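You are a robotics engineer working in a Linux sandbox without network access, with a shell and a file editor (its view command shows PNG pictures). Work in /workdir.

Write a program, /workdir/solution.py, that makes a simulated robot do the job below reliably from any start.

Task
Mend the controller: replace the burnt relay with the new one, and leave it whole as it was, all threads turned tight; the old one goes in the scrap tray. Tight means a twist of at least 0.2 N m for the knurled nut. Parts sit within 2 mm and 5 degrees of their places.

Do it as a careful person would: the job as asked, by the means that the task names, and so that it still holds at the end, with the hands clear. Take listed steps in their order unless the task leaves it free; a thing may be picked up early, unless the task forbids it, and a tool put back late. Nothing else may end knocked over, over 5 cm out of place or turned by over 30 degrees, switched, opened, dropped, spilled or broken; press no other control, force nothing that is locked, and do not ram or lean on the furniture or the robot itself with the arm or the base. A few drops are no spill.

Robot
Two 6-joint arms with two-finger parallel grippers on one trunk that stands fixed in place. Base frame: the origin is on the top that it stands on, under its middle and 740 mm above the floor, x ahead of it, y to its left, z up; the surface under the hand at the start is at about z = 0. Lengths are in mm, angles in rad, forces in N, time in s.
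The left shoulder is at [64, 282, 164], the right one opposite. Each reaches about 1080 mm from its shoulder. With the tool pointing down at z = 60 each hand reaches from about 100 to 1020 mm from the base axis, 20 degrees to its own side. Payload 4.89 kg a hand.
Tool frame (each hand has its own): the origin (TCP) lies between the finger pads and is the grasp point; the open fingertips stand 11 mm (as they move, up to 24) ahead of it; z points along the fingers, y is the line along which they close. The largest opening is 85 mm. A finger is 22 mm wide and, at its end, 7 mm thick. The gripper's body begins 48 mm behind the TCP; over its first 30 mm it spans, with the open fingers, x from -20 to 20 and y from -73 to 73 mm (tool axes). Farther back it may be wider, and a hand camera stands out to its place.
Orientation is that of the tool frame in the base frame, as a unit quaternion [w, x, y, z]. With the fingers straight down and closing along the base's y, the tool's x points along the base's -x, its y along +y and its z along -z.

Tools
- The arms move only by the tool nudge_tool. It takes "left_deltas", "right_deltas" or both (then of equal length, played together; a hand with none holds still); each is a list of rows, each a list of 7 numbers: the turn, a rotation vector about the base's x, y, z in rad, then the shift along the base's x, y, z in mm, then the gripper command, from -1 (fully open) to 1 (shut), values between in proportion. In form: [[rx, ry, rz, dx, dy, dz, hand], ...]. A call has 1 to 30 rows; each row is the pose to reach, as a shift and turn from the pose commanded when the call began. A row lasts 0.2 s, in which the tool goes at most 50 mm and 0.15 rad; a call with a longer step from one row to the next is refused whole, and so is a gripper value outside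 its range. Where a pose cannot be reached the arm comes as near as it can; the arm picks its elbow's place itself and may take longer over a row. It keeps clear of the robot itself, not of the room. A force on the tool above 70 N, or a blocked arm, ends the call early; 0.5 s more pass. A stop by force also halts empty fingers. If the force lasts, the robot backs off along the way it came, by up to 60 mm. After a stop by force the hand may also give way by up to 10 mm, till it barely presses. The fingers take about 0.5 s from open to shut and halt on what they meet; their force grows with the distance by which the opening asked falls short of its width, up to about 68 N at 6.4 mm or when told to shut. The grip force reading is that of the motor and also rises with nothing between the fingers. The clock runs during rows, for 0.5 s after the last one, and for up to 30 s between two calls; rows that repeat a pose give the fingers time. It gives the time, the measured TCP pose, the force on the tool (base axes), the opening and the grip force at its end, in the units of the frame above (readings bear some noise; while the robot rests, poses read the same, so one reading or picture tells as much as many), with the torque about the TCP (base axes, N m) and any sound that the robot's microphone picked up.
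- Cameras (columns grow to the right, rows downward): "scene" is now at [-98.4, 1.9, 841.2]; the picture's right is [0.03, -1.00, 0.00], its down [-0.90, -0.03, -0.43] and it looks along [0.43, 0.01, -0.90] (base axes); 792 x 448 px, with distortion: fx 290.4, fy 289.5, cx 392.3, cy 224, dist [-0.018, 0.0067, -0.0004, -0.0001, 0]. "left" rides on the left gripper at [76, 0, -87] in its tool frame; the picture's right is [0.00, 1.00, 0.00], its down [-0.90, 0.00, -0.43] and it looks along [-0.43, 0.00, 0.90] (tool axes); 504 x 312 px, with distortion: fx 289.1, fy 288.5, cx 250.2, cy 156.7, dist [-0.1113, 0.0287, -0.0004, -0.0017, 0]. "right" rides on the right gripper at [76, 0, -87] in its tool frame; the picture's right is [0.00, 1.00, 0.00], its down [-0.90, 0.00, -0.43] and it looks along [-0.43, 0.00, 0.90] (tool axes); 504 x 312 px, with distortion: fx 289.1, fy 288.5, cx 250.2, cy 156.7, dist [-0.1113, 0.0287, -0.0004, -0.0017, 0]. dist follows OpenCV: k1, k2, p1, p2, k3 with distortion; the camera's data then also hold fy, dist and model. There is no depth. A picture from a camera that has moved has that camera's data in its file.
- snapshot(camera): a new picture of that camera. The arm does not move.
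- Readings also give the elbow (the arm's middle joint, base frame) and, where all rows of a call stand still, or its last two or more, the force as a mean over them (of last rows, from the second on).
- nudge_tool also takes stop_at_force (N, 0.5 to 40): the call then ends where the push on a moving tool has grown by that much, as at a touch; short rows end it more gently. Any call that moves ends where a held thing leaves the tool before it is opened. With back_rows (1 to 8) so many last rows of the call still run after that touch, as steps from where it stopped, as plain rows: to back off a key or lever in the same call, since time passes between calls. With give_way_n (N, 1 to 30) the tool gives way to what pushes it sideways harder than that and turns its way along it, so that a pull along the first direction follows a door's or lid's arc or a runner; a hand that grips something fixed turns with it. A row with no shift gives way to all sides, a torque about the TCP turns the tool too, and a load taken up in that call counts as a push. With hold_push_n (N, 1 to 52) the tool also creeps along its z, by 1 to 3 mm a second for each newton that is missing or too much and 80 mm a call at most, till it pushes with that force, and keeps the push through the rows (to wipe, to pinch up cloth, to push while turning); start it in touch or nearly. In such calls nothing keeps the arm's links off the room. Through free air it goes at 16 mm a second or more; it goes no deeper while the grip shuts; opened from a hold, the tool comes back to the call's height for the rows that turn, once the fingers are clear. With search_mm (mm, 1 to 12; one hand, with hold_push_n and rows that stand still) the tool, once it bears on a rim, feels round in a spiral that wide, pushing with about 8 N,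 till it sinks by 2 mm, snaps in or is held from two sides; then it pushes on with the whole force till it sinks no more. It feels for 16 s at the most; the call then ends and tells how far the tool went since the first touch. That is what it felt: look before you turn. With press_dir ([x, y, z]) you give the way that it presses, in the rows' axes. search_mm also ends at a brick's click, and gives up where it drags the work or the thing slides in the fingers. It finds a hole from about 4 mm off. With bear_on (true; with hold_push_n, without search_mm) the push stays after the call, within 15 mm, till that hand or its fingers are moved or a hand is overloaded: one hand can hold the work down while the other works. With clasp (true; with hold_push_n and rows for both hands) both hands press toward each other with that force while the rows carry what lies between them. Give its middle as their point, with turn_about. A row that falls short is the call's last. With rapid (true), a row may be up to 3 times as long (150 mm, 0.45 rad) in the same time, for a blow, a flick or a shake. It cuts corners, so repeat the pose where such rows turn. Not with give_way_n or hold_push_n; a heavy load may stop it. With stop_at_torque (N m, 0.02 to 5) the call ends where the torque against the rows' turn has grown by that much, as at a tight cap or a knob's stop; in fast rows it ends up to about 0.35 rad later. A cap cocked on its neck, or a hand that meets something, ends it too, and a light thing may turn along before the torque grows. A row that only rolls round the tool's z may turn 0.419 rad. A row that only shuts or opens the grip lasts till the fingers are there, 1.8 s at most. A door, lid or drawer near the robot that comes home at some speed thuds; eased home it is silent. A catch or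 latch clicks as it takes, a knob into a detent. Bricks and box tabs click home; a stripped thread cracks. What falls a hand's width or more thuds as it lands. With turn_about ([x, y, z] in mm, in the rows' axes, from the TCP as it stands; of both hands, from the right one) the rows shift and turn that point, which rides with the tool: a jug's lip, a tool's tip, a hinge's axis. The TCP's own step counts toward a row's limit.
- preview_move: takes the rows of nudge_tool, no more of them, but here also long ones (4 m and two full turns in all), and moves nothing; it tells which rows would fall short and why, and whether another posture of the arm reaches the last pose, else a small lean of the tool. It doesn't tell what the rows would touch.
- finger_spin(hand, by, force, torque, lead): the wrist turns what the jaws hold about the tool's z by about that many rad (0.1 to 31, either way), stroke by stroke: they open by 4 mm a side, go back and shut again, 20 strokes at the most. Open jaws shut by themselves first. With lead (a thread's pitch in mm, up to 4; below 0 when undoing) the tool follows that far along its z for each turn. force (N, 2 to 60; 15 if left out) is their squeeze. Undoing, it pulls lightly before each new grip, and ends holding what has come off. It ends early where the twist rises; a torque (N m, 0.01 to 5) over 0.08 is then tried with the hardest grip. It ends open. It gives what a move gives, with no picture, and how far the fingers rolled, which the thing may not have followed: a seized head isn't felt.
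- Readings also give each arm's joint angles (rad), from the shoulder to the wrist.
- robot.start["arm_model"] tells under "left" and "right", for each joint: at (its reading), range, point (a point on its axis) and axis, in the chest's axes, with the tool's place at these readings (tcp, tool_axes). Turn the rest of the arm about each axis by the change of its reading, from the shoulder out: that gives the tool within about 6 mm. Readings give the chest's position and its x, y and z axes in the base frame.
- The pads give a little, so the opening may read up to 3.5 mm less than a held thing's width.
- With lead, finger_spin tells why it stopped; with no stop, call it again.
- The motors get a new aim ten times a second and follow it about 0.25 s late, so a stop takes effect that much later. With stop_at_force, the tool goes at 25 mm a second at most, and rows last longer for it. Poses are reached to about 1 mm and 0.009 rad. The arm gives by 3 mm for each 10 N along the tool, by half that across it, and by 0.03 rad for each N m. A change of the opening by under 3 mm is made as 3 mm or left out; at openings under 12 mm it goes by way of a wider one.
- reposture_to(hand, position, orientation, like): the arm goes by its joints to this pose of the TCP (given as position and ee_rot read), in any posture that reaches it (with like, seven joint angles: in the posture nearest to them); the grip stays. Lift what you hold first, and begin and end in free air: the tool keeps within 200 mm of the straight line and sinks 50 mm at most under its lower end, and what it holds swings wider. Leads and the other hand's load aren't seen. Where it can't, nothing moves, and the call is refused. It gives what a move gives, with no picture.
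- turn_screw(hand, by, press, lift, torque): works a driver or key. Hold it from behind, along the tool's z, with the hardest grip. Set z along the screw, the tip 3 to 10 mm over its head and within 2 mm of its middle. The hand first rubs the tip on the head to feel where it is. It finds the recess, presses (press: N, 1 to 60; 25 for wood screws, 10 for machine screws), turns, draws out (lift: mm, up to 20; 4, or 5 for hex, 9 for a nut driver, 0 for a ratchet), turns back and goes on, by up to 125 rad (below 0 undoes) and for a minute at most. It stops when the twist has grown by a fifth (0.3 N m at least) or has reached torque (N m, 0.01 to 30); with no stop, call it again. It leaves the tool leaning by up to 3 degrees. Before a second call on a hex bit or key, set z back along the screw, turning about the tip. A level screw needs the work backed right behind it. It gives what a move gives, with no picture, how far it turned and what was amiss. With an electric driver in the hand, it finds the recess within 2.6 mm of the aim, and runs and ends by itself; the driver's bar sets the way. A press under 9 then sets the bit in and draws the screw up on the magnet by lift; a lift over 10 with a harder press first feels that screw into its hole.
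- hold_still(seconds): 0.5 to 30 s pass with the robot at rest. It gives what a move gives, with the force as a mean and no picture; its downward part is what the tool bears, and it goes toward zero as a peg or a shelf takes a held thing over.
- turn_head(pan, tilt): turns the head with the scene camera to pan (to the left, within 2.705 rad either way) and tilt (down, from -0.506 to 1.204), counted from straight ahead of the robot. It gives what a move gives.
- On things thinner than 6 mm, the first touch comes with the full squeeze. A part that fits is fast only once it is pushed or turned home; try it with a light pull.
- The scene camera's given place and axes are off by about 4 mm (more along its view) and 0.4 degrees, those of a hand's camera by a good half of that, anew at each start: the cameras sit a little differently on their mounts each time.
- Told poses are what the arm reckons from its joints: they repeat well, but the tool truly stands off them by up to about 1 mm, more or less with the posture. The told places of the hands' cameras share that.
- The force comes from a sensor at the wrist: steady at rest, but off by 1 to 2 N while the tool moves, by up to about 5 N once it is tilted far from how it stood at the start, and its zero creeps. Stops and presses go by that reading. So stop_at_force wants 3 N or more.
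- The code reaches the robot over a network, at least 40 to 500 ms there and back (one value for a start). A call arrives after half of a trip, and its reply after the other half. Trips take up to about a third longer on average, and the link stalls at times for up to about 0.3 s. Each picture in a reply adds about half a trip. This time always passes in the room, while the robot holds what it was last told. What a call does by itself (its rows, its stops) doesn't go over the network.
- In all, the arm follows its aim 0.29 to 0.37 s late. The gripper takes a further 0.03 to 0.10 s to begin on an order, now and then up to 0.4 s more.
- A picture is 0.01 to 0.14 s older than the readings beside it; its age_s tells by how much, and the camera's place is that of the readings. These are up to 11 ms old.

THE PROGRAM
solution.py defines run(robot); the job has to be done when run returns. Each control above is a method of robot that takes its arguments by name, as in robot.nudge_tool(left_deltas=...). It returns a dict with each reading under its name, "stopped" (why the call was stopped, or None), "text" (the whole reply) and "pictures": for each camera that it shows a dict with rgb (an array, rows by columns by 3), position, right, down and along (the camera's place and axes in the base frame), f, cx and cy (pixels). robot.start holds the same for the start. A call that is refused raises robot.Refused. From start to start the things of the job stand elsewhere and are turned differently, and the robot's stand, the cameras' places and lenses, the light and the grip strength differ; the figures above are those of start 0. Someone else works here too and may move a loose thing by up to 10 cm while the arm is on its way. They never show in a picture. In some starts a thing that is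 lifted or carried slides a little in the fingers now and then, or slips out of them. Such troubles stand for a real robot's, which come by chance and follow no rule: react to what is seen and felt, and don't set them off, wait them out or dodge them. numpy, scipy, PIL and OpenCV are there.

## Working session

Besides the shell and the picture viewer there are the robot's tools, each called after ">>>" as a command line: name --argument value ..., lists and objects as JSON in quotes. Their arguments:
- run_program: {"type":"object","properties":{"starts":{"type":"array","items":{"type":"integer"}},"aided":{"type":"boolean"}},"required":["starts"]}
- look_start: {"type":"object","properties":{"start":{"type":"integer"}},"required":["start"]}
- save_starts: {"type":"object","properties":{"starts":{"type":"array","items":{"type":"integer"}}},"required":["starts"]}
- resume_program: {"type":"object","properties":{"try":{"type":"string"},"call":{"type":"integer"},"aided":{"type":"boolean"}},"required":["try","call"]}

Start 0 reads:
time: 0.0
left_position: [548.8, 301.6, 358.0]
left_ee_rot: [0.001, -0.002, 1.0, -0.001]
left_wrist_force: [0.4, 0.0, -0.1]
left_moment: [0.01, 0.06, -0.01]
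left_gripper_width: 85.3
left_finger_force: 0.1
left_joint angles: [-0.033, -0.017, 0.0, 1.56, 1.545, 1.569, -0.03]
left_elbow: [52.9, 412.8, 589.1]
right_position: [528.5, -188.1, 273.0]
right_ee_rot: [0.0, 0.0, 1.0, 0.0]
right_wrist_force: [0.1, 0.0, 0.1]
right_moment: [0.0, 0.02, 0.0]
right_gripper_width: 85.3
right_finger_force: 0.1
right_joint angles: [0.201, 0.047, 0.0, 1.712, 1.759, 1.571, 0.201]
right_elbow: [78.0, -409.0, 589.1]
chest position: [-0.1, -0.1, 163.8]
chest axes: [[1.0, 0.0, 0.0], [0.0, 1.0, 0.0], [0.0, 0.0, 1.0]]
head pan, tilt: [0.031, 1.129]
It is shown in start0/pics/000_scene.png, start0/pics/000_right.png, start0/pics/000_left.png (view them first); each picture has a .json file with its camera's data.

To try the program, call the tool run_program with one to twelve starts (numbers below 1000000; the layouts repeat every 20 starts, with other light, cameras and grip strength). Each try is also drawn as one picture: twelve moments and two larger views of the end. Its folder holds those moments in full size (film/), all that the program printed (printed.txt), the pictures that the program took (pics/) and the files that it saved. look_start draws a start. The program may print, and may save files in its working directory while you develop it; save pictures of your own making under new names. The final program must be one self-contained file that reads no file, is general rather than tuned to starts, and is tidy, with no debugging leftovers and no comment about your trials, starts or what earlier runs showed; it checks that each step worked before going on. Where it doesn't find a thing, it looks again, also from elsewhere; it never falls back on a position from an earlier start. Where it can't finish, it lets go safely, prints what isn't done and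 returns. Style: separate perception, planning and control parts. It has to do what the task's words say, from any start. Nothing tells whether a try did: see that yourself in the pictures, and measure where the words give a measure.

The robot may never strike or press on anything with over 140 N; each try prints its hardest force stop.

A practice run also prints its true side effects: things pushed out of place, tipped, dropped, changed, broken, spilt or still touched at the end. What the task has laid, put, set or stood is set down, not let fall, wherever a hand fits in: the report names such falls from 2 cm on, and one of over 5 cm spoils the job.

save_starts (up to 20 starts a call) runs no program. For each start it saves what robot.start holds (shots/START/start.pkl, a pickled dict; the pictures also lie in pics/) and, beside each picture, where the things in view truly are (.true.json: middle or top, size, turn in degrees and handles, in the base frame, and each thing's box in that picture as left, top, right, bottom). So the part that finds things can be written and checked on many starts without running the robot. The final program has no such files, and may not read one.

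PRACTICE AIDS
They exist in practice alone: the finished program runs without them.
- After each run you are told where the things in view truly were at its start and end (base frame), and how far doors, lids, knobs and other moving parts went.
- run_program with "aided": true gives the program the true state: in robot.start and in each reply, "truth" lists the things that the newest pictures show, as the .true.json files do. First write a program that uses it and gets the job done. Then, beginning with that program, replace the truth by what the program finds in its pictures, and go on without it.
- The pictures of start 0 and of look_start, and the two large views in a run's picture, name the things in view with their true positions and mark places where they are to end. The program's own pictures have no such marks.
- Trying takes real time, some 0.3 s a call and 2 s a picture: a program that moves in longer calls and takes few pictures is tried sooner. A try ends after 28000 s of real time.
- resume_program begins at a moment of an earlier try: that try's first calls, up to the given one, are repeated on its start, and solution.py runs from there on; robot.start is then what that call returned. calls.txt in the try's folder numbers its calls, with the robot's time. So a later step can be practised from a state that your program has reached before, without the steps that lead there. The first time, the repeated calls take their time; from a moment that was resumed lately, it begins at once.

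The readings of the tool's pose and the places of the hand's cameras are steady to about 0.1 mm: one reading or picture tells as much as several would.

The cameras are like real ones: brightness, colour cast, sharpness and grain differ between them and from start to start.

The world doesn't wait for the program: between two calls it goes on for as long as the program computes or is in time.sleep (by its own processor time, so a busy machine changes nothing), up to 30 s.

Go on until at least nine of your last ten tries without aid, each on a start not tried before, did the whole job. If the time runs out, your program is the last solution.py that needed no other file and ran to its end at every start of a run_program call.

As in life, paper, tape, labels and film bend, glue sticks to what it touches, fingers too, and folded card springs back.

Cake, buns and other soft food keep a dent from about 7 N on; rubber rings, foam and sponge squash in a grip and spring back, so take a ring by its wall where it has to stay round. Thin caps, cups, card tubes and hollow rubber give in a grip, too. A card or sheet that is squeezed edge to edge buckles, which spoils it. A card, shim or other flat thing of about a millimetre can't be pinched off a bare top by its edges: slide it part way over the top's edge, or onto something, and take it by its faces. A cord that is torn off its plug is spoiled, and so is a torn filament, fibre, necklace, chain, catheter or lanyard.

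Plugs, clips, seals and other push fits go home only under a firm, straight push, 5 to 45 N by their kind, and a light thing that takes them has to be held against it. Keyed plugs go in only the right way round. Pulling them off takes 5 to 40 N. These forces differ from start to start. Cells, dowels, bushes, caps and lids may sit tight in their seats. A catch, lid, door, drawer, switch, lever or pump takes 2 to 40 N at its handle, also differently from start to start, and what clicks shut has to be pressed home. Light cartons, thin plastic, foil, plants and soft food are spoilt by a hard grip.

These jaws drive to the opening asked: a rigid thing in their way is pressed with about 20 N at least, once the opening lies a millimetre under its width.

```bash
cd /workdir && ls -laR . | head -50 && cat start0/pics/*.json; nproc; free -g; python3 -V
```

```text
.:
total 16
drwxr-xr-x  4 agent agent 4096 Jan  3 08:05 .
drwxr-xr-x 22 root  root  4096 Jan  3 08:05 ..
drwxr-xr-x  2 agent agent 4096 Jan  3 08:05 pics
drwxr-xr-x  3 agent agent 4096 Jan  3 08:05 start0

./pics:
total 8
drwxr-xr-x 2 agent agent 4096 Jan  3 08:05 .
drwxr-xr-x 4 agent agent 4096 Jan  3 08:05 ..

./start0:
total 12
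drwxr-xr-x 3 agent agent 4096 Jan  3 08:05 .
drwxr-xr-x 4 agent agent 4096 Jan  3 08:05 ..
drwxr-xr-x 2 agent agent 4096 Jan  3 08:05 pics

./start0/pics:
total 1004
drwxr-xr-x 2 agent agent   4096 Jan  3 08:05 .
drwxr-xr-x 3 agent agent   4096 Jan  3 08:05 ..
-rw-r--r-- 1 agent agent    274 Jan  1  1970 000_left.json
-rw-r--r-- 1 agent agent 212727 Jan  1  1970 000_left.png
-rw-r--r-- 1 agent agent    275 Jan  1  1970 000_right.json
-rw-r--r-- 1 agent agent 238988 Jan  1  1970 000_right.png
-rw-r--r-- 1 agent agent    271 Jan  1  1970 000_scene.json
-rw-r--r-- 1 agent agent 549906 Jan  1  1970 000_scene.png
{"position": [473.4, 301.5, 446.7], "right": [-0.0019, 1.0, -0.0027], "down": [0.9018, 0.0028, 0.4322], "along": [0.4322, -0.0016, -0.9018], "f": 289.1, "cx": 250.2, "cy": 156.7, "fy": 288.5, "dist": [-0.1113, 0.0287, -0.0004, -0.0017, 0], "model": "radial", "age_s": 0.016}{"position": [452.2, -188.7, 359.6], "right": [0.0006, 1.0, -0.0009], "down": [0.9025, -0.0002, 0.4308], "along": [0.4308, -0.0011, -0.9025], "f": 289.1, "cx": 250.2, "cy": 156.7, "fy": 288.5, "dist": [-0.1113, 0.0287, -0.0004, -0.0017, 0], "model": "radial", "age_s": 0.017}{"position": [-98.4, 1.9, 841.2], "right": [0.0314, -0.9995, 0.0], "down": [-0.9034, -0.0284, -0.4278], "along": [0.4276, 0.0134, -0.9039], "f": 290.4, "cx": 392.3, "cy": 224.0, "fy": 289.5, "dist": [-0.018, 0.0067, -0.0004, -0.0001, 0], "model": "radial", "age_s": 0.03}2
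               total        used        free      shared  buff/cache   available
Mem:               3           0           3           0           0           3
Swap:              0           0           0
Python 3.13.15
```

View /workdir/start0/pics/000_scene.png

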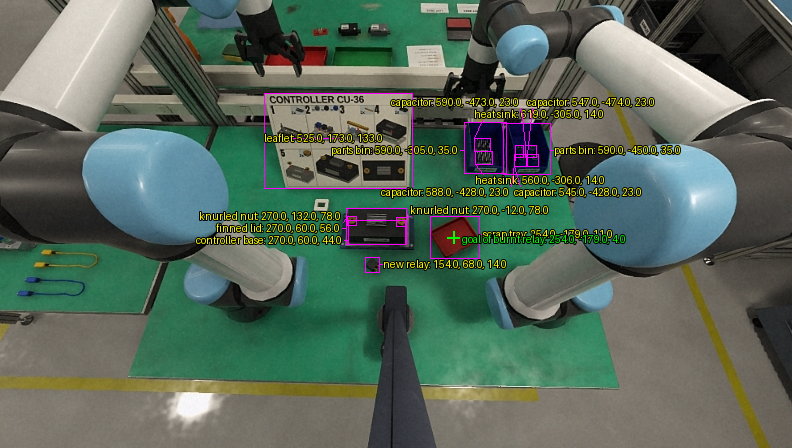

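View /workdir/start0/pics/000_right.png

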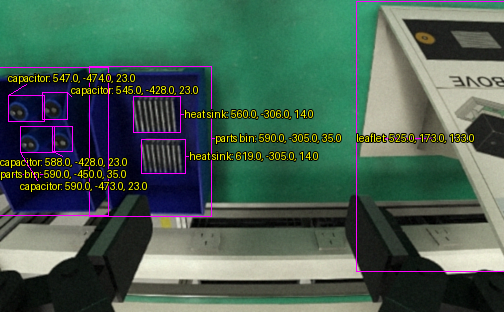

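View /workdir/start0/pics/000_left.png

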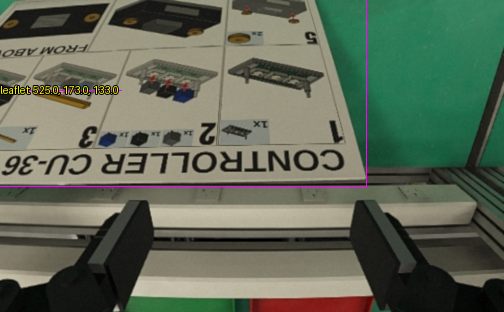

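>>> save_starts --starts '[0,1,2,3,4,5,6,7,8,9,10,11,12,13,14,15,16,17,18,19]'

```text
shots/0: start.pkl, pics/000_scene.true.json, pics/000_right.true.json, pics/000_left.true.json
shots/1: start.pkl, pics/000_scene.true.json, pics/000_right.true.json, pics/000_left.true.json
shots/2: start.pkl, pics/000_scene.true.json, pics/000_right.true.json, pics/000_left.true.json
shots/3: start.pkl, pics/000_scene.true.json, pics/000_right.true.json, pics/000_left.true.json
shots/4: start.pkl, pics/000_scene.true.json, pics/000_right.true.json, pics/000_left.true.json
shots/5: start.pkl, pics/000_scene.true.json, pics/000_right.true.json, pics/000_left.true.json
shots/6: start.pkl, pics/000_scene.true.json, pics/000_right.true.json, pics/000_left.true.json
shots/7: start.pkl, pics/000_scene.true.json, pics/000_right.true.json, pics/000_left.true.json
shots/8: start.pkl, pics/000_scene.true.json, pics/000_right.true.json, pics/000_left.true.json
shots/9: start.pkl, pics/000_scene.true.json, pics/000_right.true.json, pics/000_left.true.json
shots/10: start.pkl, pics/000_scene.true.json, pics/000_right.true.json, pics/000_left.true.json
shots/11: start.pkl, pics/000_scene.true.json, pics/000_right.true.json, pics/000_left.true.json
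shots/12: start.pkl, pics/000_scene.true.json, pics/000_right.true.json, pics/000_left.true.json
shots/13: start.pkl, pics/000_scene.true.json, pics/000_right.true.json, pics/000_left.true.json
shots/14: start.pkl, pics/000_scene.true.json, pics/000_right.true.json, pics/000_left.true.json
shots/15: start.pkl, pics/000_scene.true.json, pics/000_right.true.json, pics/000_left.true.json
shots/16: start.pkl, pics/000_scene.true.json, pics/000_right.true.json, pics/000_left.true.json
shots/17: start.pkl, pics/000_scene.true.json, pics/000_right.true.json, pics/000_left.true.json
shots/18: start.pkl, pics/000_scene.true.json, pics/000_right.true.json, pics/000_left.true.json
shots/19: start.pkl, pics/000_scene.true.json, pics/000_right.true.json, pics/000_left.true.json
```

>>> look_start --start 1

```text
time: 0.0
left_position: [523.3, 202.1, 310.6]
left_ee_rot: [0.001, 0.001, 1.0, 0.0]
left_wrist_force: [0.0, 0.0, -0.4]
left_moment: [0.0, 0.0, -0.01]
left_gripper_width: 85.1
left_finger_force: 0.0
left_joint angles: [0.175, 0.009, 0.0, 1.656, 1.665, 1.571, 0.173]
left_elbow: [61.8, 411.9, 589.0]
right_position: [519.8, -210.6, 316.0]
right_ee_rot: [0.001, 0.0, 1.0, 0.001]
right_wrist_force: [-0.1, -0.1, 0.0]
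right_moment: [0.02, -0.02, -0.01]
right_gripper_width: 85.1
right_finger_force: 0.1
right_joint angles: [0.159, -0.009, 0.0, 1.66, 1.651, 1.569, 0.159]
right_elbow: [54.9, -414.2, 589.1]
chest position: [0.1, -0.1, 163.8]
chest axes: [[1.0, -0.0002, 0.0], [0.0002, 1.0, 0.0], [0.0, 0.0, 1.0]]
head pan, tilt: [-0.086, 1.079]
pictures: runs/002_start1/pics/000_scene.png, runs/002_start1/pics/000_right.png, runs/002_start1/pics/000_left.png
```

```bash
cd /workdir && ls -R shots/0 runs; cat shots/0/pics/000_scene.true.json; echo; python3 -c "
import pickle
d=pickle.load(open('shots/0/start.pkl','rb'))
for k,v in d.items():
    if k=='pictures':
        for c,p in v.items(): print(c,{a:(b if a!='rgb' else b.shape) for a,b in p.items()})
    else: print(k,v)
"; pip list 2>/dev/null
```

```text
runs:
002_start1

runs/002_start1:
pics

runs/002_start1/pics:
000_left.json
000_left.png
000_right.json
000_right.png
000_scene.json
000_scene.png

shots/0:
pics
start.pkl

shots/0/pics:
000_left.json
000_left.png
000_left.true.json
000_right.json
000_right.png
000_right.true.json
000_scene.json
000_scene.png
000_scene.true.json
{"time_s": 0.0, "things": [{"name": "finned lid", "centre": [270.0, 60.0, 56.0], "size": [176.0, 92.0, 67.0], "yaw": -90.0, "tilt": 0, "foot_top_z": [22.0, 89.0], "box": [346, 208, 406, 244]}, {"name": "new relay", "centre": [154.0, 68.0, 14.0], "size": [28.0, 28.0, 34.0], "yaw": -125.0, "tilt": 90, "foot_top_z": [0.0, 28.0], "box": [365, 257, 379, 272]}, {"name": "knurled nut", "centre": [270.0, 132.0, 78.0], "size": [26.0, 26.0, 14.0], "yaw": -90.0, "tilt": 0, "foot_top_z": [71.0, 85.0], "box": [347, 216, 356, 225]}, {"name": "knurled nut", "centre": [270.0, -12.0, 78.0], "size": [26.0, 26.0, 14.0], "yaw": -90.0, "tilt": 0, "foot_top_z": [71.0, 85.0], "box":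 [396, 217, 406, 226]}, {"name": "scrap tray", "top": [254.0, -179.0, 4.0], "size": [116.0, 88.0], "yaw": -62.0}, {"name": "parts bin", "centre": [590.0, -305.0, 35.0], "size": [120.0, 170.0, 70.0], "yaw": -91.0, "tilt": 0, "foot_top_z": [0.0, 70.0], "box": [464, 122, 506, 173]}, {"name": "heat sink", "centre": [560.0, -306.0, 14.0], "size": [50.0, 40.0, 22.0], "yaw": -91.0, "tilt": 0, "foot_top_z": [3.0, 25.0], "box": [475, 151, 492, 164]}, {"name": "heat sink", "centre": [619.0, -305.0, 14.0], "size": [50.0, 40.0, 22.0], "yaw": -92.0, "tilt": 0, "foot_top_z": [3.0, 25.0], "box": [474, 138, 490, 151]}, {"name": "leaflet", "centre": [525.0, 173.0, 133.0], "size": [420.0, 193.0, 265.0], "yaw": -89.0, "tilt": 0, "foot_top_z": [0.0, 265.0], "box": [264, 93, 412, 188]}, {"name": "capacitor", "centre": [545.0, -428.0, 23.0], "size": [24.0, 24.0, 40.0], "yaw": -88.0, "tilt": 0, "foot_top_z": [3.0, 43.0], "box": [514, 154, 526, 166]}, {"name": "capacitor", "centre": [588.0, -428.0, 23.0], "size": [24.0, 24.0, 40.0], "yaw": -87.0, "tilt": 0, "foot_top_z": [3.0, 43.0], "box": [515, 145, 523, 157]}, {"name": "parts bin", "centre": [590.0, -450.0, 35.0], "size": [120.0, 170.0, 70.0], "yaw": -88.0, "tilt": 0, "foot_top_z": [0.0, 70.0], "box": [503, 123, 550, 174]}, {"name": "capacitor", "centre": [547.0, -474.0, 23.0], "size": [24.0, 24.0, 40.0], "yaw": -90.0, "tilt": 0, "foot_top_z": [3.0, 43.0], "box": [527, 154, 538, 166]}, {"name": "scrap tray", "centre": [254.0, -179.0, 11.0], "size": [124.0, 96.0, 22.0], "yaw": -62.0, "tilt": 0, "foot_top_z": [0.0, 22.0], "box": [430, 216, 479, 258]}, {"name": "capacitor", "centre": [590.0, -473.0, 23.0], "size": [24.0, 24.0, 40.0], "yaw": -88.0, "tilt": 0, "foot_top_z": [3.0, 43.0], "box": [525, 145, 536, 157]}, {"name": "controller base", "centre":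 [270.0, 60.0, 44.0], "size": [176.0, 92.0, 68.0], "yaw": -90.0, "tilt": 0, "foot_top_z": [10.0, 78.0], "box": [348, 220, 405, 244]}]}
stopped None
text time: 0.0
left_position: [548.8, 301.6, 358.0]
left_ee_rot: [0.001, -0.002, 1.0, -0.001]
left_wrist_force: [0.4, 0.0, -0.1]
left_moment: [0.01, 0.06, -0.01]
left_gripper_width: 85.3
left_finger_force: 0.1
left_joint angles: [-0.033, -0.017, 0.0, 1.56, 1.545, 1.569, -0.03]
left_elbow: [52.9, 412.8, 589.1]
right_position: [528.5, -188.1, 273.0]
right_ee_rot: [0.0, 0.0, 1.0, 0.0]
right_wrist_force: [0.1, 0.0, 0.1]
right_moment: [0.0, 0.02, 0.0]
right_gripper_width: 85.3
right_finger_force: 0.1
right_joint angles: [0.201, 0.047, 0.0, 1.712, 1.759, 1.571, 0.201]
right_elbow: [78.0, -409.0, 589.1]
chest position: [-0.1, -0.1, 163.8]
chest axes: [[1.0, 0.0, 0.0], [0.0, 1.0, 0.0], [0.0, 0.0, 1.0]]
head pan, tilt: [0.031, 1.129]
time 0.0
left_position [548.8, 301.6, 358.0]
left_ee_rot [0.001, -0.002, 1.0, -0.001]
left_wrist_force [0.4, 0.0, -0.1]
left_moment [0.01, 0.06, -0.01]
left_gripper_width 85.3
left_finger_force 0.1
left_joint angles [-0.033, -0.017, 0.0, 1.56, 1.545, 1.569, -0.03]
left_elbow [52.9, 412.8, 589.1]
right_position [528.5, -188.1, 273.0]
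right_ee_rot [0.0, 0.0, 1.0, 0.0]
right_wrist_force [0.1, 0.0, 0.1]
right_moment [0.0, 0.02, 0.0]
right_gripper_width 85.3
right_finger_force 0.1
right_joint angles [0.201, 0.047, 0.0, 1.712, 1.759, 1.571, 0.201]
right_elbow [78.0, -409.0, 589.1]
chest position [-0.1, -0.1, 163.8]
chest axes [[1.0, 0.0, 0.0], [0.0, 1.0, 0.0], [0.0, 0.0, 1.0]]
head pan, tilt [0.031, 1.129]
scene {'position': array([-98.4,   1.9, 841.2]), 'right': array([ 0.0314, -0.9995,  0.    ]), 'down': array([-0.9034, -0.0284, -0.4278]), 'along': array([ 0.4276,  0.0134, -0.9039]), 'f': 290.4, 'cx': 392.3, 'cy': 224.0, 'fy': 289.5, 'dist': array([-0.018 ,  0.0067, -0.0004, -0.0001,  0.    ]), 'model': 'radial', 'age_s': 0.03, 'rgb': (448, 792, 3)}
right {'position': array([ 452.2, -188.7,  359.6]), 'right': array([ 6.e-04,  1.e+00, -9.e-04]), 'down': array([ 9.025e-01, -2.000e-04,  4.308e-01]), 'along': array([ 0.4308, -0.0011, -0.9025]), 'f': 289.1, 'cx': 250.2, 'cy': 156.7, 'fy': 288.5, 'dist': array([-0.1113,  0.0287, -0.0004, -0.0017,  0.    ]), 'model': 'radial', 'age_s': 0.017, 'rgb': (312, 504, 3)}
left {'position': array([473.4, 301.5, 446.7]), 'right': array([-0.0019,  1.    , -0.0027]), 'down': array([0.9018, 0.0028, 0.4322]), 'along': array([ 0.4322, -0.0016, -0.9018]), 'f': 289.1, 'cx': 250.2, 'cy': 156.7, 'fy': 288.5, 'dist': array([-0.1113,  0.0287, -0.0004, -0.0017,  0.    ]), 'model': 'radial', 'age_s': 0.016, 'rgb': (312, 504, 3)}
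arm_model {'left': {'at': [-0.03264, -0.01763, 0.00017, 1.56067, 1.54462, 1.56923, -0.03002], 'range': [[-2.96706, 2.96706], [-1.65806, 1.95477], [0.0, 0.0], [0.03491, 2.86234], [-1.15192, 4.76475], [-2.96706, 2.96706], [-3.05433, 3.05433]], 'point': [[60.0, 420.0, 0.0], [64.5, 282.1, 0.0], [64.5, 282.1, 0.0], [52.8, 412.8, 425.0], [444.4, 425.6, 435.8], [448.6, 298.6, 435.8], [548.7, 301.8, 336.0]], 'axis': [[0.0, 0.0, -1.0], [-0.0327, 0.9995, 0.0], [0.0, 0.0, 0.0], [-0.0327, 0.9995, 0.0], [0.0327, -0.9995, 0.0], [0.9995, 0.0327, 0.0015], [-0.0016, 0.0015, 1.0]], 'slides': [False, False, False, False, False, False, False], 'tcp': [548.9, 301.6, 193.9], 'tool_axes': [[-1.0, -0.0027, -0.0016], [-0.0027, 1.0, -0.0015], [0.0016, -0.0015, -1.0]]}, 'right': {'at': [0.20036, 0.0473, 0.0, 1.71147, 1.75894, 1.57045, 0.20036], 'range': [[-2.96706, 2.96706], [-1.65806, 1.95477], [0.0, 0.0], [0.03491, 2.86234], [-1.15192, 4.76475], [-2.96706, 2.96706], [-3.05433, 3.05433]], 'point': [[60.0, -420.0, 0.0], [32.5, -284.8, 0.0], [32.5, -284.8, 0.0], [78.3, -409.1, 424.6], [455.7, -332.5, 351.2], [430.4, -208.1, 351.2], [528.4, -188.1, 251.3]], 'axis': [[0.0, 0.0, 1.0], [-0.199, 0.98, 0.0], [0.0, 0.0, 0.0], [-0.199, 0.98, 0.0], [0.199, -0.98, 0.0], [-0.98, -0.199, -0.0001], [0.0, 0.0004, -1.0]], 'slides': [False, False, False, False, False, False, False], 'tcp': [528.5, -188.1, 109.2], 'tool_axes': [[-1.0, 0.0001, 0.0], [0.0001, 1.0, 0.0004], [0.0, 0.0004, -1.0]]}}
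```

View /workdir/runs/002_start1/pics/000_scene.png

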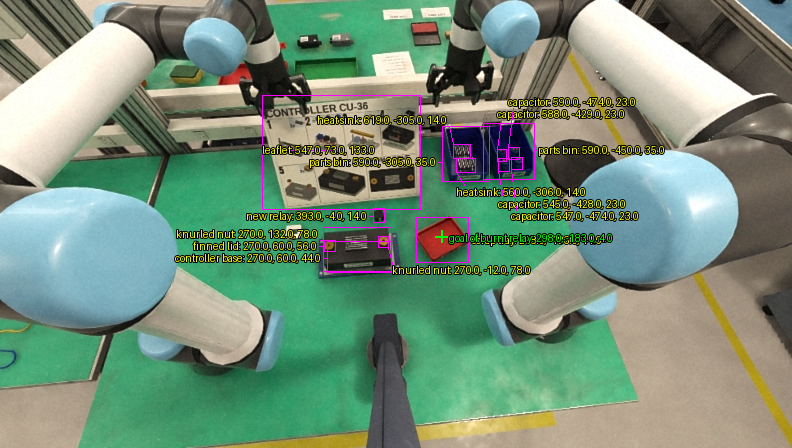

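```bash
cd /workdir && python3 -c "
import json,pickle
for s in range(20):
    t=json.load(open(f'shots/{s}/pics/000_scene.true.json'))['things']
    d=pickle.load(open(f'shots/{s}/start.pkl','rb'))
    print('---',s,d['left_position'],d['right_position'],d['head pan, tilt'],d['chest position'], d['pictures']['scene']['f'],d['pictures']['left']['f'])
    for x in t:
        if x['name'] in('capacitor','heat sink'): continue
        print('   ',x['name'],x.get('centre',x.get('top')),x['size'],x['yaw'],x.get('tilt'),x.get('foot_top_z'), {k:v for k,v in x.items() if k not in ('name','centre','top','size','yaw','tilt','foot_top_z','box')})
"; python3 -c "import cv2,scipy,numpy,PIL;print(cv2.__version__,scipy.__version__,numpy.__version__)"; python3 -c "import matplotlib"
```

```text
--- 0 [548.8, 301.6, 358.0] [528.5, -188.1, 273.0] [0.031, 1.129] [-0.1, -0.1, 163.8] 290.4 289.1
    finned lid [270.0, 60.0, 56.0] [176.0, 92.0, 67.0] -90.0 0 [22.0, 89.0] {}
    new relay [154.0, 68.0, 14.0] [28.0, 28.0, 34.0] -125.0 90 [0.0, 28.0] {}
    knurled nut [270.0, 132.0, 78.0] [26.0, 26.0, 14.0] -90.0 0 [71.0, 85.0] {}
    knurled nut [270.0, -12.0, 78.0] [26.0, 26.0, 14.0] -90.0 0 [71.0, 85.0] {}
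    scrap tray [254.0, -179.0, 4.0] [116.0, 88.0] -62.0 None None {}
    parts bin [590.0, -305.0, 35.0] [120.0, 170.0, 70.0] -91.0 0 [0.0, 70.0] {}
    leaflet [525.0, 173.0, 133.0] [420.0, 193.0, 265.0] -89.0 0 [0.0, 265.0] {}
    parts bin [590.0, -450.0, 35.0] [120.0, 170.0, 70.0] -88.0 0 [0.0, 70.0] {}
    scrap tray [254.0, -179.0, 11.0] [124.0, 96.0, 22.0] -62.0 0 [0.0, 22.0] {}
    controller base [270.0, 60.0, 44.0] [176.0, 92.0, 68.0] -90.0 0 [10.0, 78.0] {}
--- 1 [523.3, 202.1, 310.6] [519.8, -210.6, 316.0] [-0.086, 1.079] [0.1, -0.1, 163.8] 319.6 289.1
    finned lid [270.0, 60.0, 56.0] [176.0, 92.0, 67.0] -90.0 0 [22.0, 89.0] {}
    new relay [393.0, -4.0, 14.0] [28.0, 28.0, 34.0] 10.0 90 [0.0, 28.0] {}
    knurled nut [270.0, 132.0, 78.0] [26.0, 26.0, 14.0] -90.0 0 [71.0, 85.0] {}
    knurled nut [270.0, -12.0, 78.0] [26.0, 26.0, 14.0] -90.0 0 [71.0, 85.0] {}
    scrap tray [298.0, -183.0, 4.0] [116.0, 88.0] -66.0 None None {}
    leaflet [547.0, 73.0, 133.0] [420.0, 193.0, 265.0] -88.0 0 [0.0, 265.0] {}
    parts bin [590.0, -305.0, 35.0] [120.0, 170.0, 70.0] -91.0 0 [0.0, 70.0] {}
    scrap tray [298.0, -183.0, 11.0] [124.0, 96.0, 22.0] -66.0 0 [0.0, 22.0] {}
    parts bin [590.0, -450.0, 35.0] [120.0, 170.0, 70.0] -88.0 0 [0.0, 70.0] {}
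    controller base [270.0, 60.0, 44.0] [176.0, 92.0, 68.0] -90.0 0 [10.0, 78.0] {}
--- 2 [547.9, 361.7, 320.8] [615.0, -161.5, 288.9] [0.195, 1.072] [0.1, -0.2, 163.9] 322.2 289.1
    finned lid [320.0, 60.0, 56.0] [176.0, 92.0, 67.0] -90.0 0 [22.0, 89.0] {}
    new relay [226.0, 230.0, 14.0] [28.0, 28.0, 34.0] -178.0 90 [0.0, 28.0] {}
    knurled nut [320.0, 132.0, 78.0] [26.0, 26.0, 14.0] -90.0 0 [71.0, 85.0] {}
    knurled nut [320.0, -12.0, 78.0] [26.0, 26.0, 14.0] -90.0 0 [71.0, 85.0] {}
    scrap tray [438.0, 114.0, 4.0] [116.0, 88.0] 98.0 None None {}
    leaflet [616.0, 19.0, 133.0] [420.0, 193.0, 265.0] -92.0 0 [0.0, 265.0] {}
    parts bin [640.0, -305.0, 35.0] [120.0, 170.0, 70.0] -91.0 0 [0.0, 70.0] {}
    parts bin [640.0, -450.0, 35.0] [120.0, 170.0, 70.0] -88.0 0 [0.0, 70.0] {}
    scrap tray [438.0, 114.0, 11.0] [124.0, 96.0, 22.0] 98.0 0 [0.0, 22.0] {}
--- 3 [549.0, 442.8, 332.2] [537.1, -161.0, 369.2] [-0.23, 1.11] [0.2, -0.0, 164.0] 331.2 289.1
    finned lid [320.0, 110.0, 56.0] [176.0, 92.0, 67.0] -90.0 0 [22.0, 89.0] {}
    new relay [428.0, 80.0, 14.0] [28.0, 28.0, 34.0] -179.0 90 [0.0, 28.0] {}
    knurled nut [320.0, 182.0, 78.0] [26.0, 26.0, 14.0] -90.0 0 [71.0, 85.0] {}
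    knurled nut [320.0, 38.0, 78.0] [26.0, 26.0, 14.0] -90.0 0 [71.0, 85.0] {}
    scrap tray [392.0, -162.0, 4.0] [116.0, 88.0] -115.0 None None {}
    leaflet [596.0, 182.0, 133.0] [420.0, 193.0, 265.0] -85.0 0 [0.0, 265.0] {}
    parts bin [640.0, -255.0, 35.0] [120.0, 170.0, 70.0] -91.0 0 [0.0, 70.0] {}
    scrap tray [392.0, -162.0, 11.0] [124.0, 96.0, 22.0] -115.0 0 [0.0, 22.0] {}
    parts bin [640.0, -400.0, 35.0] [120.0, 170.0, 70.0] -88.0 0 [0.0, 70.0] {}
--- 4 [597.7, 378.4, 281.4] [549.0, -112.5, 276.6] [0.068, 1.049] [0.0, 0.1, 164.1] 319.9 289.1
    finned lid [320.0, 110.0, 56.0] [176.0, 92.0, 67.0] -90.0 0 [22.0, 89.0] {}
    new relay [471.0, 261.0, 14.0] [28.0, 28.0, 34.0] 28.0 90 [0.0, 28.0] {}
    knurled nut [320.0, 182.0, 78.0] [26.0, 26.0, 14.0] -90.0 0 [71.0, 85.0] {}
    knurled nut [320.0, 38.0, 78.0] [26.0, 26.0, 14.0] -90.0 0 [71.0, 85.0] {}
    scrap tray [333.0, -191.0, 4.0] [116.0, 88.0] -71.0 None None {}
    leaflet [640.0, 214.0, 133.0] [420.0, 193.0, 265.0] -88.0 0 [0.0, 265.0] {}
    parts bin [640.0, -255.0, 35.0] [120.0, 170.0, 70.0] -91.0 0 [0.0, 70.0] {}
    scrap tray [333.0, -191.0, 11.0] [124.0, 96.0, 22.0] -71.0 0 [0.0, 22.0] {}
    parts bin [640.0, -400.0, 35.0] [120.0, 170.0, 70.0] -88.0 0 [0.0, 70.0] {}
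    controller base [320.0, 110.0, 44.0] [176.0, 92.0, 68.0] -90.0 0 [10.0, 78.0] {}
--- 5 [443.5, 169.7, 265.9] [592.0, -265.4, 363.0] [0.187, 1.168] [-0.1, 0.0, 163.9] 342.3 289.1
    finned lid [220.0, 60.0, 56.0] [176.0, 92.0, 67.0] -90.0 0 [22.0, 89.0] {}
    new relay [186.0, 279.0, 14.0] [28.0, 28.0, 34.0] -155.0 90 [0.0, 28.0] {}
    knurled nut [220.0, 132.0, 78.0] [26.0, 26.0, 14.0] -90.0 0 [71.0, 85.0] {}
    knurled nut [220.0, -12.0, 78.0] [26.0, 26.0, 14.0] -90.0 0 [71.0, 85.0] {}
    scrap tray [237.0, -203.0, 4.0] [116.0, 88.0] -80.0 None None {}
    leaflet [484.0, 145.0, 133.0] [420.0, 193.0, 265.0] -92.0 0 [0.0, 265.0] {}
    parts bin [540.0, -305.0, 35.0] [120.0, 170.0, 70.0] -91.0 0 [0.0, 70.0] {}
    controller base [220.0, 60.0, 44.0] [176.0, 92.0, 68.0] -90.0 0 [10.0, 78.0] {}
    parts bin [540.0, -450.0, 35.0] [120.0, 170.0, 70.0] -88.0 0 [0.0, 70.0] {}
--- 6 [509.6, 430.1, 357.7] [554.6, -86.4, 313.2] [0.08, 1.134] [-0.0, -0.0, 164.1] 380.0 289.1
    finned lid [270.0, 110.0, 56.0] [176.0, 92.0, 67.0] -90.0 0 [22.0, 89.0] {}
    knurled nut [270.0, 182.0, 78.0] [26.0, 26.0, 14.0] -90.0 0 [71.0, 85.0] {}
    knurled nut [270.0, 38.0, 78.0] [26.0, 26.0, 14.0] -90.0 0 [71.0, 85.0] {}
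    scrap tray [339.0, -86.0, 4.0] [116.0, 88.0] -78.0 None None {}
    leaflet [554.0, 60.0, 133.0] [420.0, 193.0, 265.0] -86.0 0 [0.0, 265.0] {}
    parts bin [590.0, -255.0, 35.0] [120.0, 170.0, 70.0] -91.0 0 [0.0, 70.0] {}
    scrap tray [339.0, -86.0, 11.0] [124.0, 96.0, 22.0] -78.0 0 [0.0, 22.0] {}
    parts bin [590.0, -400.0, 35.0] [120.0, 170.0, 70.0] -88.0 0 [0.0, 70.0] {}
--- 7 [470.1, 306.2, 353.7] [635.4, -166.5, 279.7] [-0.052, 1.091] [0.0, 0.0, 164.1] 330.5 289.1
    finned lid [320.0, 110.0, 56.0] [176.0, 92.0, 67.0] -90.0 0 [22.0, 89.0] {}
    new relay [427.0, 173.0, 14.0] [28.0, 28.0, 34.0] -88.0 90 [0.0, 28.0] {}
    knurled nut [320.0, 182.0, 78.0] [26.0, 26.0, 14.0] -90.0 0 [71.0, 85.0] {}
    knurled nut [320.0, 38.0, 78.0] [26.0, 26.0, 14.0] -90.0 0 [71.0, 85.0] {}
    scrap tray [374.0, -128.0, 4.0] [116.0, 88.0] -101.0 None None {}
    parts bin [640.0, -255.0, 35.0] [120.0, 170.0, 70.0] -91.0 0 [0.0, 70.0] {}
    leaflet [613.0, 149.0, 133.0] [420.0, 193.0, 265.0] -84.0 0 [0.0, 265.0] {}
    parts bin [640.0, -400.0, 35.0] [120.0, 170.0, 70.0] -88.0 0 [0.0, 70.0] {}
    scrap tray [374.0, -128.0, 11.0] [124.0, 96.0, 22.0] -101.0 0 [0.0, 22.0] {}
    controller base [320.0, 110.0, 44.0] [176.0, 92.0, 68.0] -90.0 0 [10.0, 78.0] {}
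--- 8 [649.3, 396.1, 331.4] [629.0, -249.3, 305.8] [-0.033, 1.124] [-0.0, 0.2, 164.1] 343.0 289.1
    finned lid [270.0, 60.0, 56.0] [176.0, 92.0, 67.0] -90.0 0 [22.0, 89.0] {}
    new relay [373.0, 333.0, 14.0] [28.0, 28.0, 34.0] -141.0 90 [0.0, 28.0] {}
    knurled nut [270.0, 132.0, 78.0] [26.0, 26.0, 14.0] -90.0 0 [71.0, 85.0] {}
    knurled nut [270.0, -12.0, 78.0] [26.0, 26.0, 14.0] -90.0 0 [71.0, 85.0] {}
    scrap tray [250.0, -171.0, 4.0] [116.0, 88.0] -99.0 None None {}
    parts bin [590.0, -305.0, 35.0] [120.0, 170.0, 70.0] -91.0 0 [0.0, 70.0] {}
    leaflet [546.0, -6.0, 133.0] [420.0, 193.0, 265.0] -92.0 0 [0.0, 265.0] {}
    parts bin [590.0, -450.0, 35.0] [120.0, 170.0, 70.0] -88.0 0 [0.0, 70.0] {}
    tray [990.0, 420.0, 71.0] [240.0, 160.0, 22.0] 90.0 0 [60.0, 82.0] {}
--- 9 [567.2, 362.6, 330.0] [601.5, -269.8, 277.6] [0.288, 1.201] [-0.1, 0.2, 163.9] 314.6 289.1
    finned lid [270.0, 60.0, 56.0] [176.0, 92.0, 67.0] -90.0 0 [22.0, 89.0] {}
    new relay [329.0, 314.0, 14.0] [28.0, 28.0, 34.0] -131.0 90 [0.0, 28.0] {}
    knurled nut [270.0, 132.0, 78.0] [26.0, 26.0, 14.0] -90.0 0 [71.0, 85.0] {}
    knurled nut [270.0, -12.0, 78.0] [26.0, 26.0, 14.0] -90.0 0 [71.0, 85.0] {}
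    scrap tray [336.0, -135.0, 4.0] [116.0, 88.0] -87.0 None None {}
    parts bin [590.0, -305.0, 35.0] [120.0, 170.0, 70.0] -91.0 0 [0.0, 70.0] {}
    parts bin [590.0, -450.0, 35.0] [120.0, 170.0, 70.0] -88.0 0 [0.0, 70.0] {}
    leaflet [579.0, 158.0, 133.0] [420.0, 193.0, 265.0] -86.0 0 [0.0, 265.0] {}
    scrap tray [336.0, -135.0, 11.0] [124.0, 96.0, 22.0] -87.0 0 [0.0, 22.0] {}
--- 10 [518.1, 216.0, 326.5] [527.6, -191.6, 340.7] [-0.232, 1.133] [-0.1, 0.0, 163.9] 336.6 289.1
    finned lid [270.0, 60.0, 56.0] [176.0, 92.0, 67.0] -90.0 0 [22.0, 89.0] {}
    new relay [378.0, 42.0, 14.0] [28.0, 28.0, 34.0] -159.0 90 [0.0, 28.0] {}
    knurled nut [270.0, 132.0, 78.0] [26.0, 26.0, 14.0] -90.0 0 [71.0, 85.0] {}
    knurled nut [270.0, -12.0, 78.0] [26.0, 26.0, 14.0] -90.0 0 [71.0, 85.0] {}
    scrap tray [348.0, -167.0, 4.0] [116.0, 88.0] -107.0 None None {}
    leaflet [554.0, 131.0, 133.0] [420.0, 193.0, 265.0] -95.0 0 [0.0, 265.0] {}
    parts bin [590.0, -305.0, 35.0] [120.0, 170.0, 70.0] -91.0 0 [0.0, 70.0] {}
    scrap tray [348.0, -167.0, 11.0] [124.0, 96.0, 22.0] -107.0 0 [0.0, 22.0] {}
    parts bin [590.0, -450.0, 35.0] [120.0, 170.0, 70.0] -88.0 0 [0.0, 70.0] {}
    controller base [270.0, 60.0, 44.0] [176.0, 92.0, 68.0] -90.0 0 [10.0, 78.0] {}
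--- 11 [587.9, 335.6, 306.2] [548.8, -114.4, 269.3] [0.182, 1.042] [-0.2, 0.0, 164.1] 355.7 289.1
    finned lid [320.0, 110.0, 56.0] [176.0, 92.0, 67.0] -90.0 0 [22.0, 89.0] {}
    new relay [416.0, 361.0, 14.0] [28.0, 28.0, 34.0] -138.0 90 [0.0, 28.0] {}
    knurled nut [320.0, 182.0, 78.0] [26.0, 26.0, 14.0] -90.0 0 [71.0, 85.0] {}
    knurled nut [320.0, 38.0, 78.0] [26.0, 26.0, 14.0] -90.0 0 [71.0, 85.0] {}
    scrap tray [447.0, -108.0, 4.0] [116.0, 88.0] -90.0 None None {}
    leaflet [610.0, 200.0, 133.0] [420.0, 193.0, 265.0] -85.0 0 [0.0, 265.0] {}
    scrap tray [447.0, -108.0, 11.0] [124.0, 96.0, 22.0] -90.0 0 [0.0, 22.0] {}
    parts bin [640.0, -255.0, 35.0] [120.0, 170.0, 70.0] -91.0 0 [0.0, 70.0] {}
    parts bin [640.0, -400.0, 35.0] [120.0, 170.0, 70.0] -88.0 0 [0.0, 70.0] {}
    controller base [320.0, 110.0, 44.0] [176.0, 92.0, 68.0] -90.0 0 [10.0, 78.0] {}
--- 12 [590.4, 210.0, 324.4] [520.4, -209.5, 357.3] [0.065, 1.066] [0.0, 0.0, 164.0] 334.9 289.1
    finned lid [320.0, 60.0, 56.0] [176.0, 92.0, 67.0] -90.0 0 [22.0, 89.0] {}
    new relay [347.0, 350.0, 14.0] [28.0, 28.0, 34.0] -97.0 90 [0.0, 28.0] {}
    knurled nut [320.0, 132.0, 78.0] [26.0, 26.0, 14.0] -90.0 0 [71.0, 85.0] {}
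    knurled nut [320.0, -12.0, 78.0] [26.0, 26.0, 14.0] -90.0 0 [71.0, 85.0] {}
    scrap tray [313.0, -226.0, 4.0] [116.0, 88.0] -96.0 None None {}
    leaflet [631.0, 81.0, 133.0] [420.0, 193.0, 265.0] -89.0 0 [0.0, 265.0] {}
    parts bin [640.0, -305.0, 35.0] [120.0, 170.0, 70.0] -91.0 0 [0.0, 70.0] {}
    scrap tray [313.0, -226.0, 11.0] [124.0, 96.0, 22.0] -96.0 0 [0.0, 22.0] {}
    parts bin [640.0, -450.0, 35.0] [120.0, 170.0, 70.0] -88.0 0 [0.0, 70.0] {}
    controller base [320.0, 60.0, 44.0] [176.0, 92.0, 68.0] -90.0 0 [10.0, 78.0] {}
--- 13 [602.5, 413.2, 354.3] [540.6, -149.6, 272.8] [-0.059, 1.098] [-0.0, 0.2, 164.1] 278.0 289.1
    finned lid [320.0, 110.0, 56.0] [176.0, 92.0, 67.0] -90.0 0 [22.0, 89.0] {}
    new relay [412.0, 199.0, 14.0] [28.0, 28.0, 34.0] 143.0 90 [0.0, 28.0] {}
    knurled nut [320.0, 182.0, 78.0] [26.0, 26.0, 14.0] -90.0 0 [71.0, 85.0] {}
    knurled nut [320.0, 38.0, 78.0] [26.0, 26.0, 14.0] -90.0 0 [71.0, 85.0] {}
    scrap tray [344.0, -120.0, 4.0] [116.0, 88.0] -75.0 None None {}
    parts bin [640.0, -255.0, 35.0] [120.0, 170.0, 70.0] -91.0 0 [0.0, 70.0] {}
    scrap tray [344.0, -120.0, 11.0] [124.0, 96.0, 22.0] -75.0 0 [0.0, 22.0] {}
    leaflet [597.0, 206.0, 133.0] [420.0, 193.0, 265.0] -82.0 0 [0.0, 265.0] {}
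    parts bin [640.0, -400.0, 35.0] [120.0, 170.0, 70.0] -88.0 0 [0.0, 70.0] {}
    controller base [320.0, 110.0, 44.0] [176.0, 92.0, 68.0] -90.0 0 [10.0, 78.0] {}
--- 14 [579.6, 411.5, 295.9] [559.6, -43.9, 314.6] [0.045, 1.183] [0.1, -0.2, 164.2] 344.0 289.1
    finned lid [220.0, 110.0, 56.0] [176.0, 92.0, 67.0] -90.0 0 [22.0, 89.0] {}
    new relay [93.0, 168.0, 14.0] [28.0, 28.0, 34.0] 162.0 90 [0.0, 28.0] {}
    knurled nut [220.0, 182.0, 78.0] [26.0, 26.0, 14.0] -90.0 0 [71.0, 85.0] {}
    knurled nut [220.0, 38.0, 78.0] [26.0, 26.0, 14.0] -90.0 0 [71.0, 85.0] {}
    scrap tray [347.0, -118.0, 4.0] [116.0, 88.0] -117.0 None None {}
    leaflet [503.0, 204.0, 133.0] [420.0, 193.0, 265.0] -95.0 0 [0.0, 265.0] {}
    parts bin [540.0, -255.0, 35.0] [120.0, 170.0, 70.0] -91.0 0 [0.0, 70.0] {}
    scrap tray [347.0, -118.0, 11.0] [124.0, 96.0, 22.0] -117.0 0 [0.0, 22.0] {}
    tray [940.0, 470.0, 71.0] [240.0, 160.0, 22.0] 90.0 0 [60.0, 82.0] {}
--- 15 [574.6, 421.7, 318.0] [554.8, -81.9, 313.1] [-0.202, 1.03] [-0.0, 0.0, 163.9] 315.9 289.1
    finned lid [270.0, 110.0, 56.0] [176.0, 92.0, 67.0] -90.0 0 [22.0, 89.0] {}
    new relay [164.0, 70.0, 14.0] [28.0, 28.0, 34.0] -18.0 90 [0.0, 28.0] {}
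    knurled nut [270.0, 182.0, 78.0] [26.0, 26.0, 14.0] -90.0 0 [71.0, 85.0] {}
    knurled nut [270.0, 38.0, 78.0] [26.0, 26.0, 14.0] -90.0 0 [71.0, 85.0] {}
    scrap tray [361.0, -173.0, 4.0] [116.0, 88.0] -123.0 None None {}
    leaflet [567.0, 112.0, 133.0] [420.0, 193.0, 265.0] -93.0 0 [0.0, 265.0] {}
    parts bin [590.0, -255.0, 35.0] [120.0, 170.0, 70.0] -91.0 0 [0.0, 70.0] {}
    scrap tray [361.0, -173.0, 11.0] [124.0, 96.0, 22.0] -123.0 0 [0.0, 22.0] {}
    parts bin [590.0, -400.0, 35.0] [120.0, 170.0, 70.0] -88.0 0 [0.0, 70.0] {}
--- 16 [525.5, 313.9, 309.9] [545.1, -132.1, 348.3] [-0.127, 1.08] [-0.1, -0.0, 164.0] 317.1 289.1
    finned lid [320.0, 110.0, 56.0] [176.0, 92.0, 67.0] -90.0 0 [22.0, 89.0] {}
    new relay [200.0, 159.0, 14.0] [28.0, 28.0, 34.0] -138.0 90 [0.0, 28.0] {}
    knurled nut [320.0, 182.0, 78.0] [26.0, 26.0, 14.0] -90.0 0 [71.0, 85.0] {}
    knurled nut [320.0, 38.0, 78.0] [26.0, 26.0, 14.0] -90.0 0 [71.0, 85.0] {}
    scrap tray [429.0, -94.0, 4.0] [116.0, 88.0] -81.0 None None {}
    leaflet [620.0, 103.0, 133.0] [420.0, 193.0, 265.0] -95.0 0 [0.0, 265.0] {}
    scrap tray [429.0, -94.0, 11.0] [124.0, 96.0, 22.0] -81.0 0 [0.0, 22.0] {}
    parts bin [640.0, -255.0, 35.0] [120.0, 170.0, 70.0] -91.0 0 [0.0, 70.0] {}
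    controller base [320.0, 110.0, 44.0] [176.0, 92.0, 68.0] -90.0 0 [10.0, 78.0] {}
    parts bin [640.0, -400.0, 35.0] [120.0, 170.0, 70.0] -88.0 0 [0.0, 70.0] {}
--- 17 [500.6, 412.2, 369.5] [543.7, -138.5, 359.1] [-0.148, 1.091] [-0.1, -0.0, 164.0] 309.5 289.1
    finned lid [320.0, 110.0, 56.0] [176.0, 92.0, 67.0] -90.0 0 [22.0, 89.0] {}
    new relay [414.0, 236.0, 14.0] [28.0, 28.0, 34.0] 144.0 90 [0.0, 28.0] {}
    knurled nut [320.0, 182.0, 78.0] [26.0, 26.0, 14.0] -90.0 0 [71.0, 85.0] {}
    knurled nut [320.0, 38.0, 78.0] [26.0, 26.0, 14.0] -90.0 0 [71.0, 85.0] {}
    scrap tray [396.0, -141.0, 4.0] [116.0, 88.0] -58.0 None None {}
    leaflet [587.0, 63.0, 133.0] [420.0, 193.0, 265.0] -91.0 0 [0.0, 265.0] {}
    parts bin [640.0, -255.0, 35.0] [120.0, 170.0, 70.0] -91.0 0 [0.0, 70.0] {}
    scrap tray [396.0, -141.0, 11.0] [124.0, 96.0, 22.0] -58.0 0 [0.0, 22.0] {}
    parts bin [640.0, -400.0, 35.0] [120.0, 170.0, 70.0] -88.0 0 [0.0, 70.0] {}
--- 18 [530.6, 182.1, 337.9] [477.1, -294.7, 327.1] [-0.084, 1.108] [-0.2, -0.1, 164.1] 292.3 289.1
    finned lid [270.0, 10.0, 56.0] [176.0, 92.0, 67.0] -90.0 0 [22.0, 89.0] {}
    new relay [379.0, 95.0, 14.0] [28.0, 28.0, 34.0] 175.0 90 [0.0, 28.0] {}
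    knurled nut [270.0, 82.0, 78.0] [26.0, 26.0, 14.0] -90.0 0 [71.0, 85.0] {}
    knurled nut [270.0, -62.0, 78.0] [26.0, 26.0, 14.0] -90.0 0 [71.0, 85.0] {}
    scrap tray [346.0, -263.0, 4.0] [116.0, 88.0] -63.0 None None {}
    leaflet [547.0, 73.0, 133.0] [420.0, 193.0, 265.0] -87.0 0 [0.0, 265.0] {}
    parts bin [590.0, -355.0, 35.0] [120.0, 170.0, 70.0] -91.0 0 [0.0, 70.0] {}
    scrap tray [346.0, -263.0, 11.0] [124.0, 96.0, 22.0] -63.0 0 [0.0, 22.0] {}
    parts bin [590.0, -500.0, 35.0] [120.0, 170.0, 70.0] -88.0 0 [0.0, 70.0] {}
    controller base [270.0, 10.0, 44.0] [176.0, 92.0, 68.0] -90.0 0 [10.0, 78.0] {}
--- 19 [640.6, 435.3, 268.4] [541.4, -148.4, 353.5] [0.017, 1.061] [-0.1, 0.1, 163.9] 350.0 289.1
    finned lid [320.0, 110.0, 56.0] [176.0, 92.0, 67.0] -90.0 0 [22.0, 89.0] {}
    new relay [436.0, 91.0, 14.0] [28.0, 28.0, 34.0] 97.0 90 [0.0, 28.0] {}
    knurled nut [320.0, 182.0, 78.0] [26.0, 26.0, 14.0] -90.0 0 [71.0, 85.0] {}
    knurled nut [320.0, 38.0, 78.0] [26.0, 26.0, 14.0] -90.0 0 [71.0, 85.0] {}
    scrap tray [437.0, -113.0, 4.0] [116.0, 88.0] -86.0 None None {}
    leaflet [632.0, 59.0, 133.0] [420.0, 193.0, 265.0] -92.0 0 [0.0, 265.0] {}
    scrap tray [437.0, -113.0, 11.0] [124.0, 96.0, 22.0] -86.0 0 [0.0, 22.0] {}
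    parts bin [640.0, -255.0, 35.0] [120.0, 170.0, 70.0] -91.0 0 [0.0, 70.0] {}
    parts bin [640.0, -400.0, 35.0] [120.0, 170.0, 70.0] -88.0 0 [0.0, 70.0] {}
    tray [1040.0, 470.0, 71.0] [240.0, 160.0, 22.0] 90.0 0 [60.0, 82.0] {}
4.12.0 1.16.1 2.3.5Traceback (most recent call last):
  File "<string>", line 1, in <module>
    import matplotlib
ModuleNotFoundError: No module named 'matplotlib'
```

```bash
cd /workdir && mkdir -p tmp && python3 -c "
import pickle,cv2,numpy as np
ims=[]
for s in range(20):
    d=pickle.load(open(f'shots/{s}/start.pkl','rb'))
    im=d['pictures']['scene']['rgb'][80:330,220:600,::-1].copy()
    cv2.putText(im,str(s),(5,20),0,0.7,(0,255,255),2)
    ims.append(im)
cv2.imwrite('tmp/all.png',np.vstack([np.hstack(ims[i*4:i*4+4]) for i in range(5)]))
"
```

```text
(no output)
```

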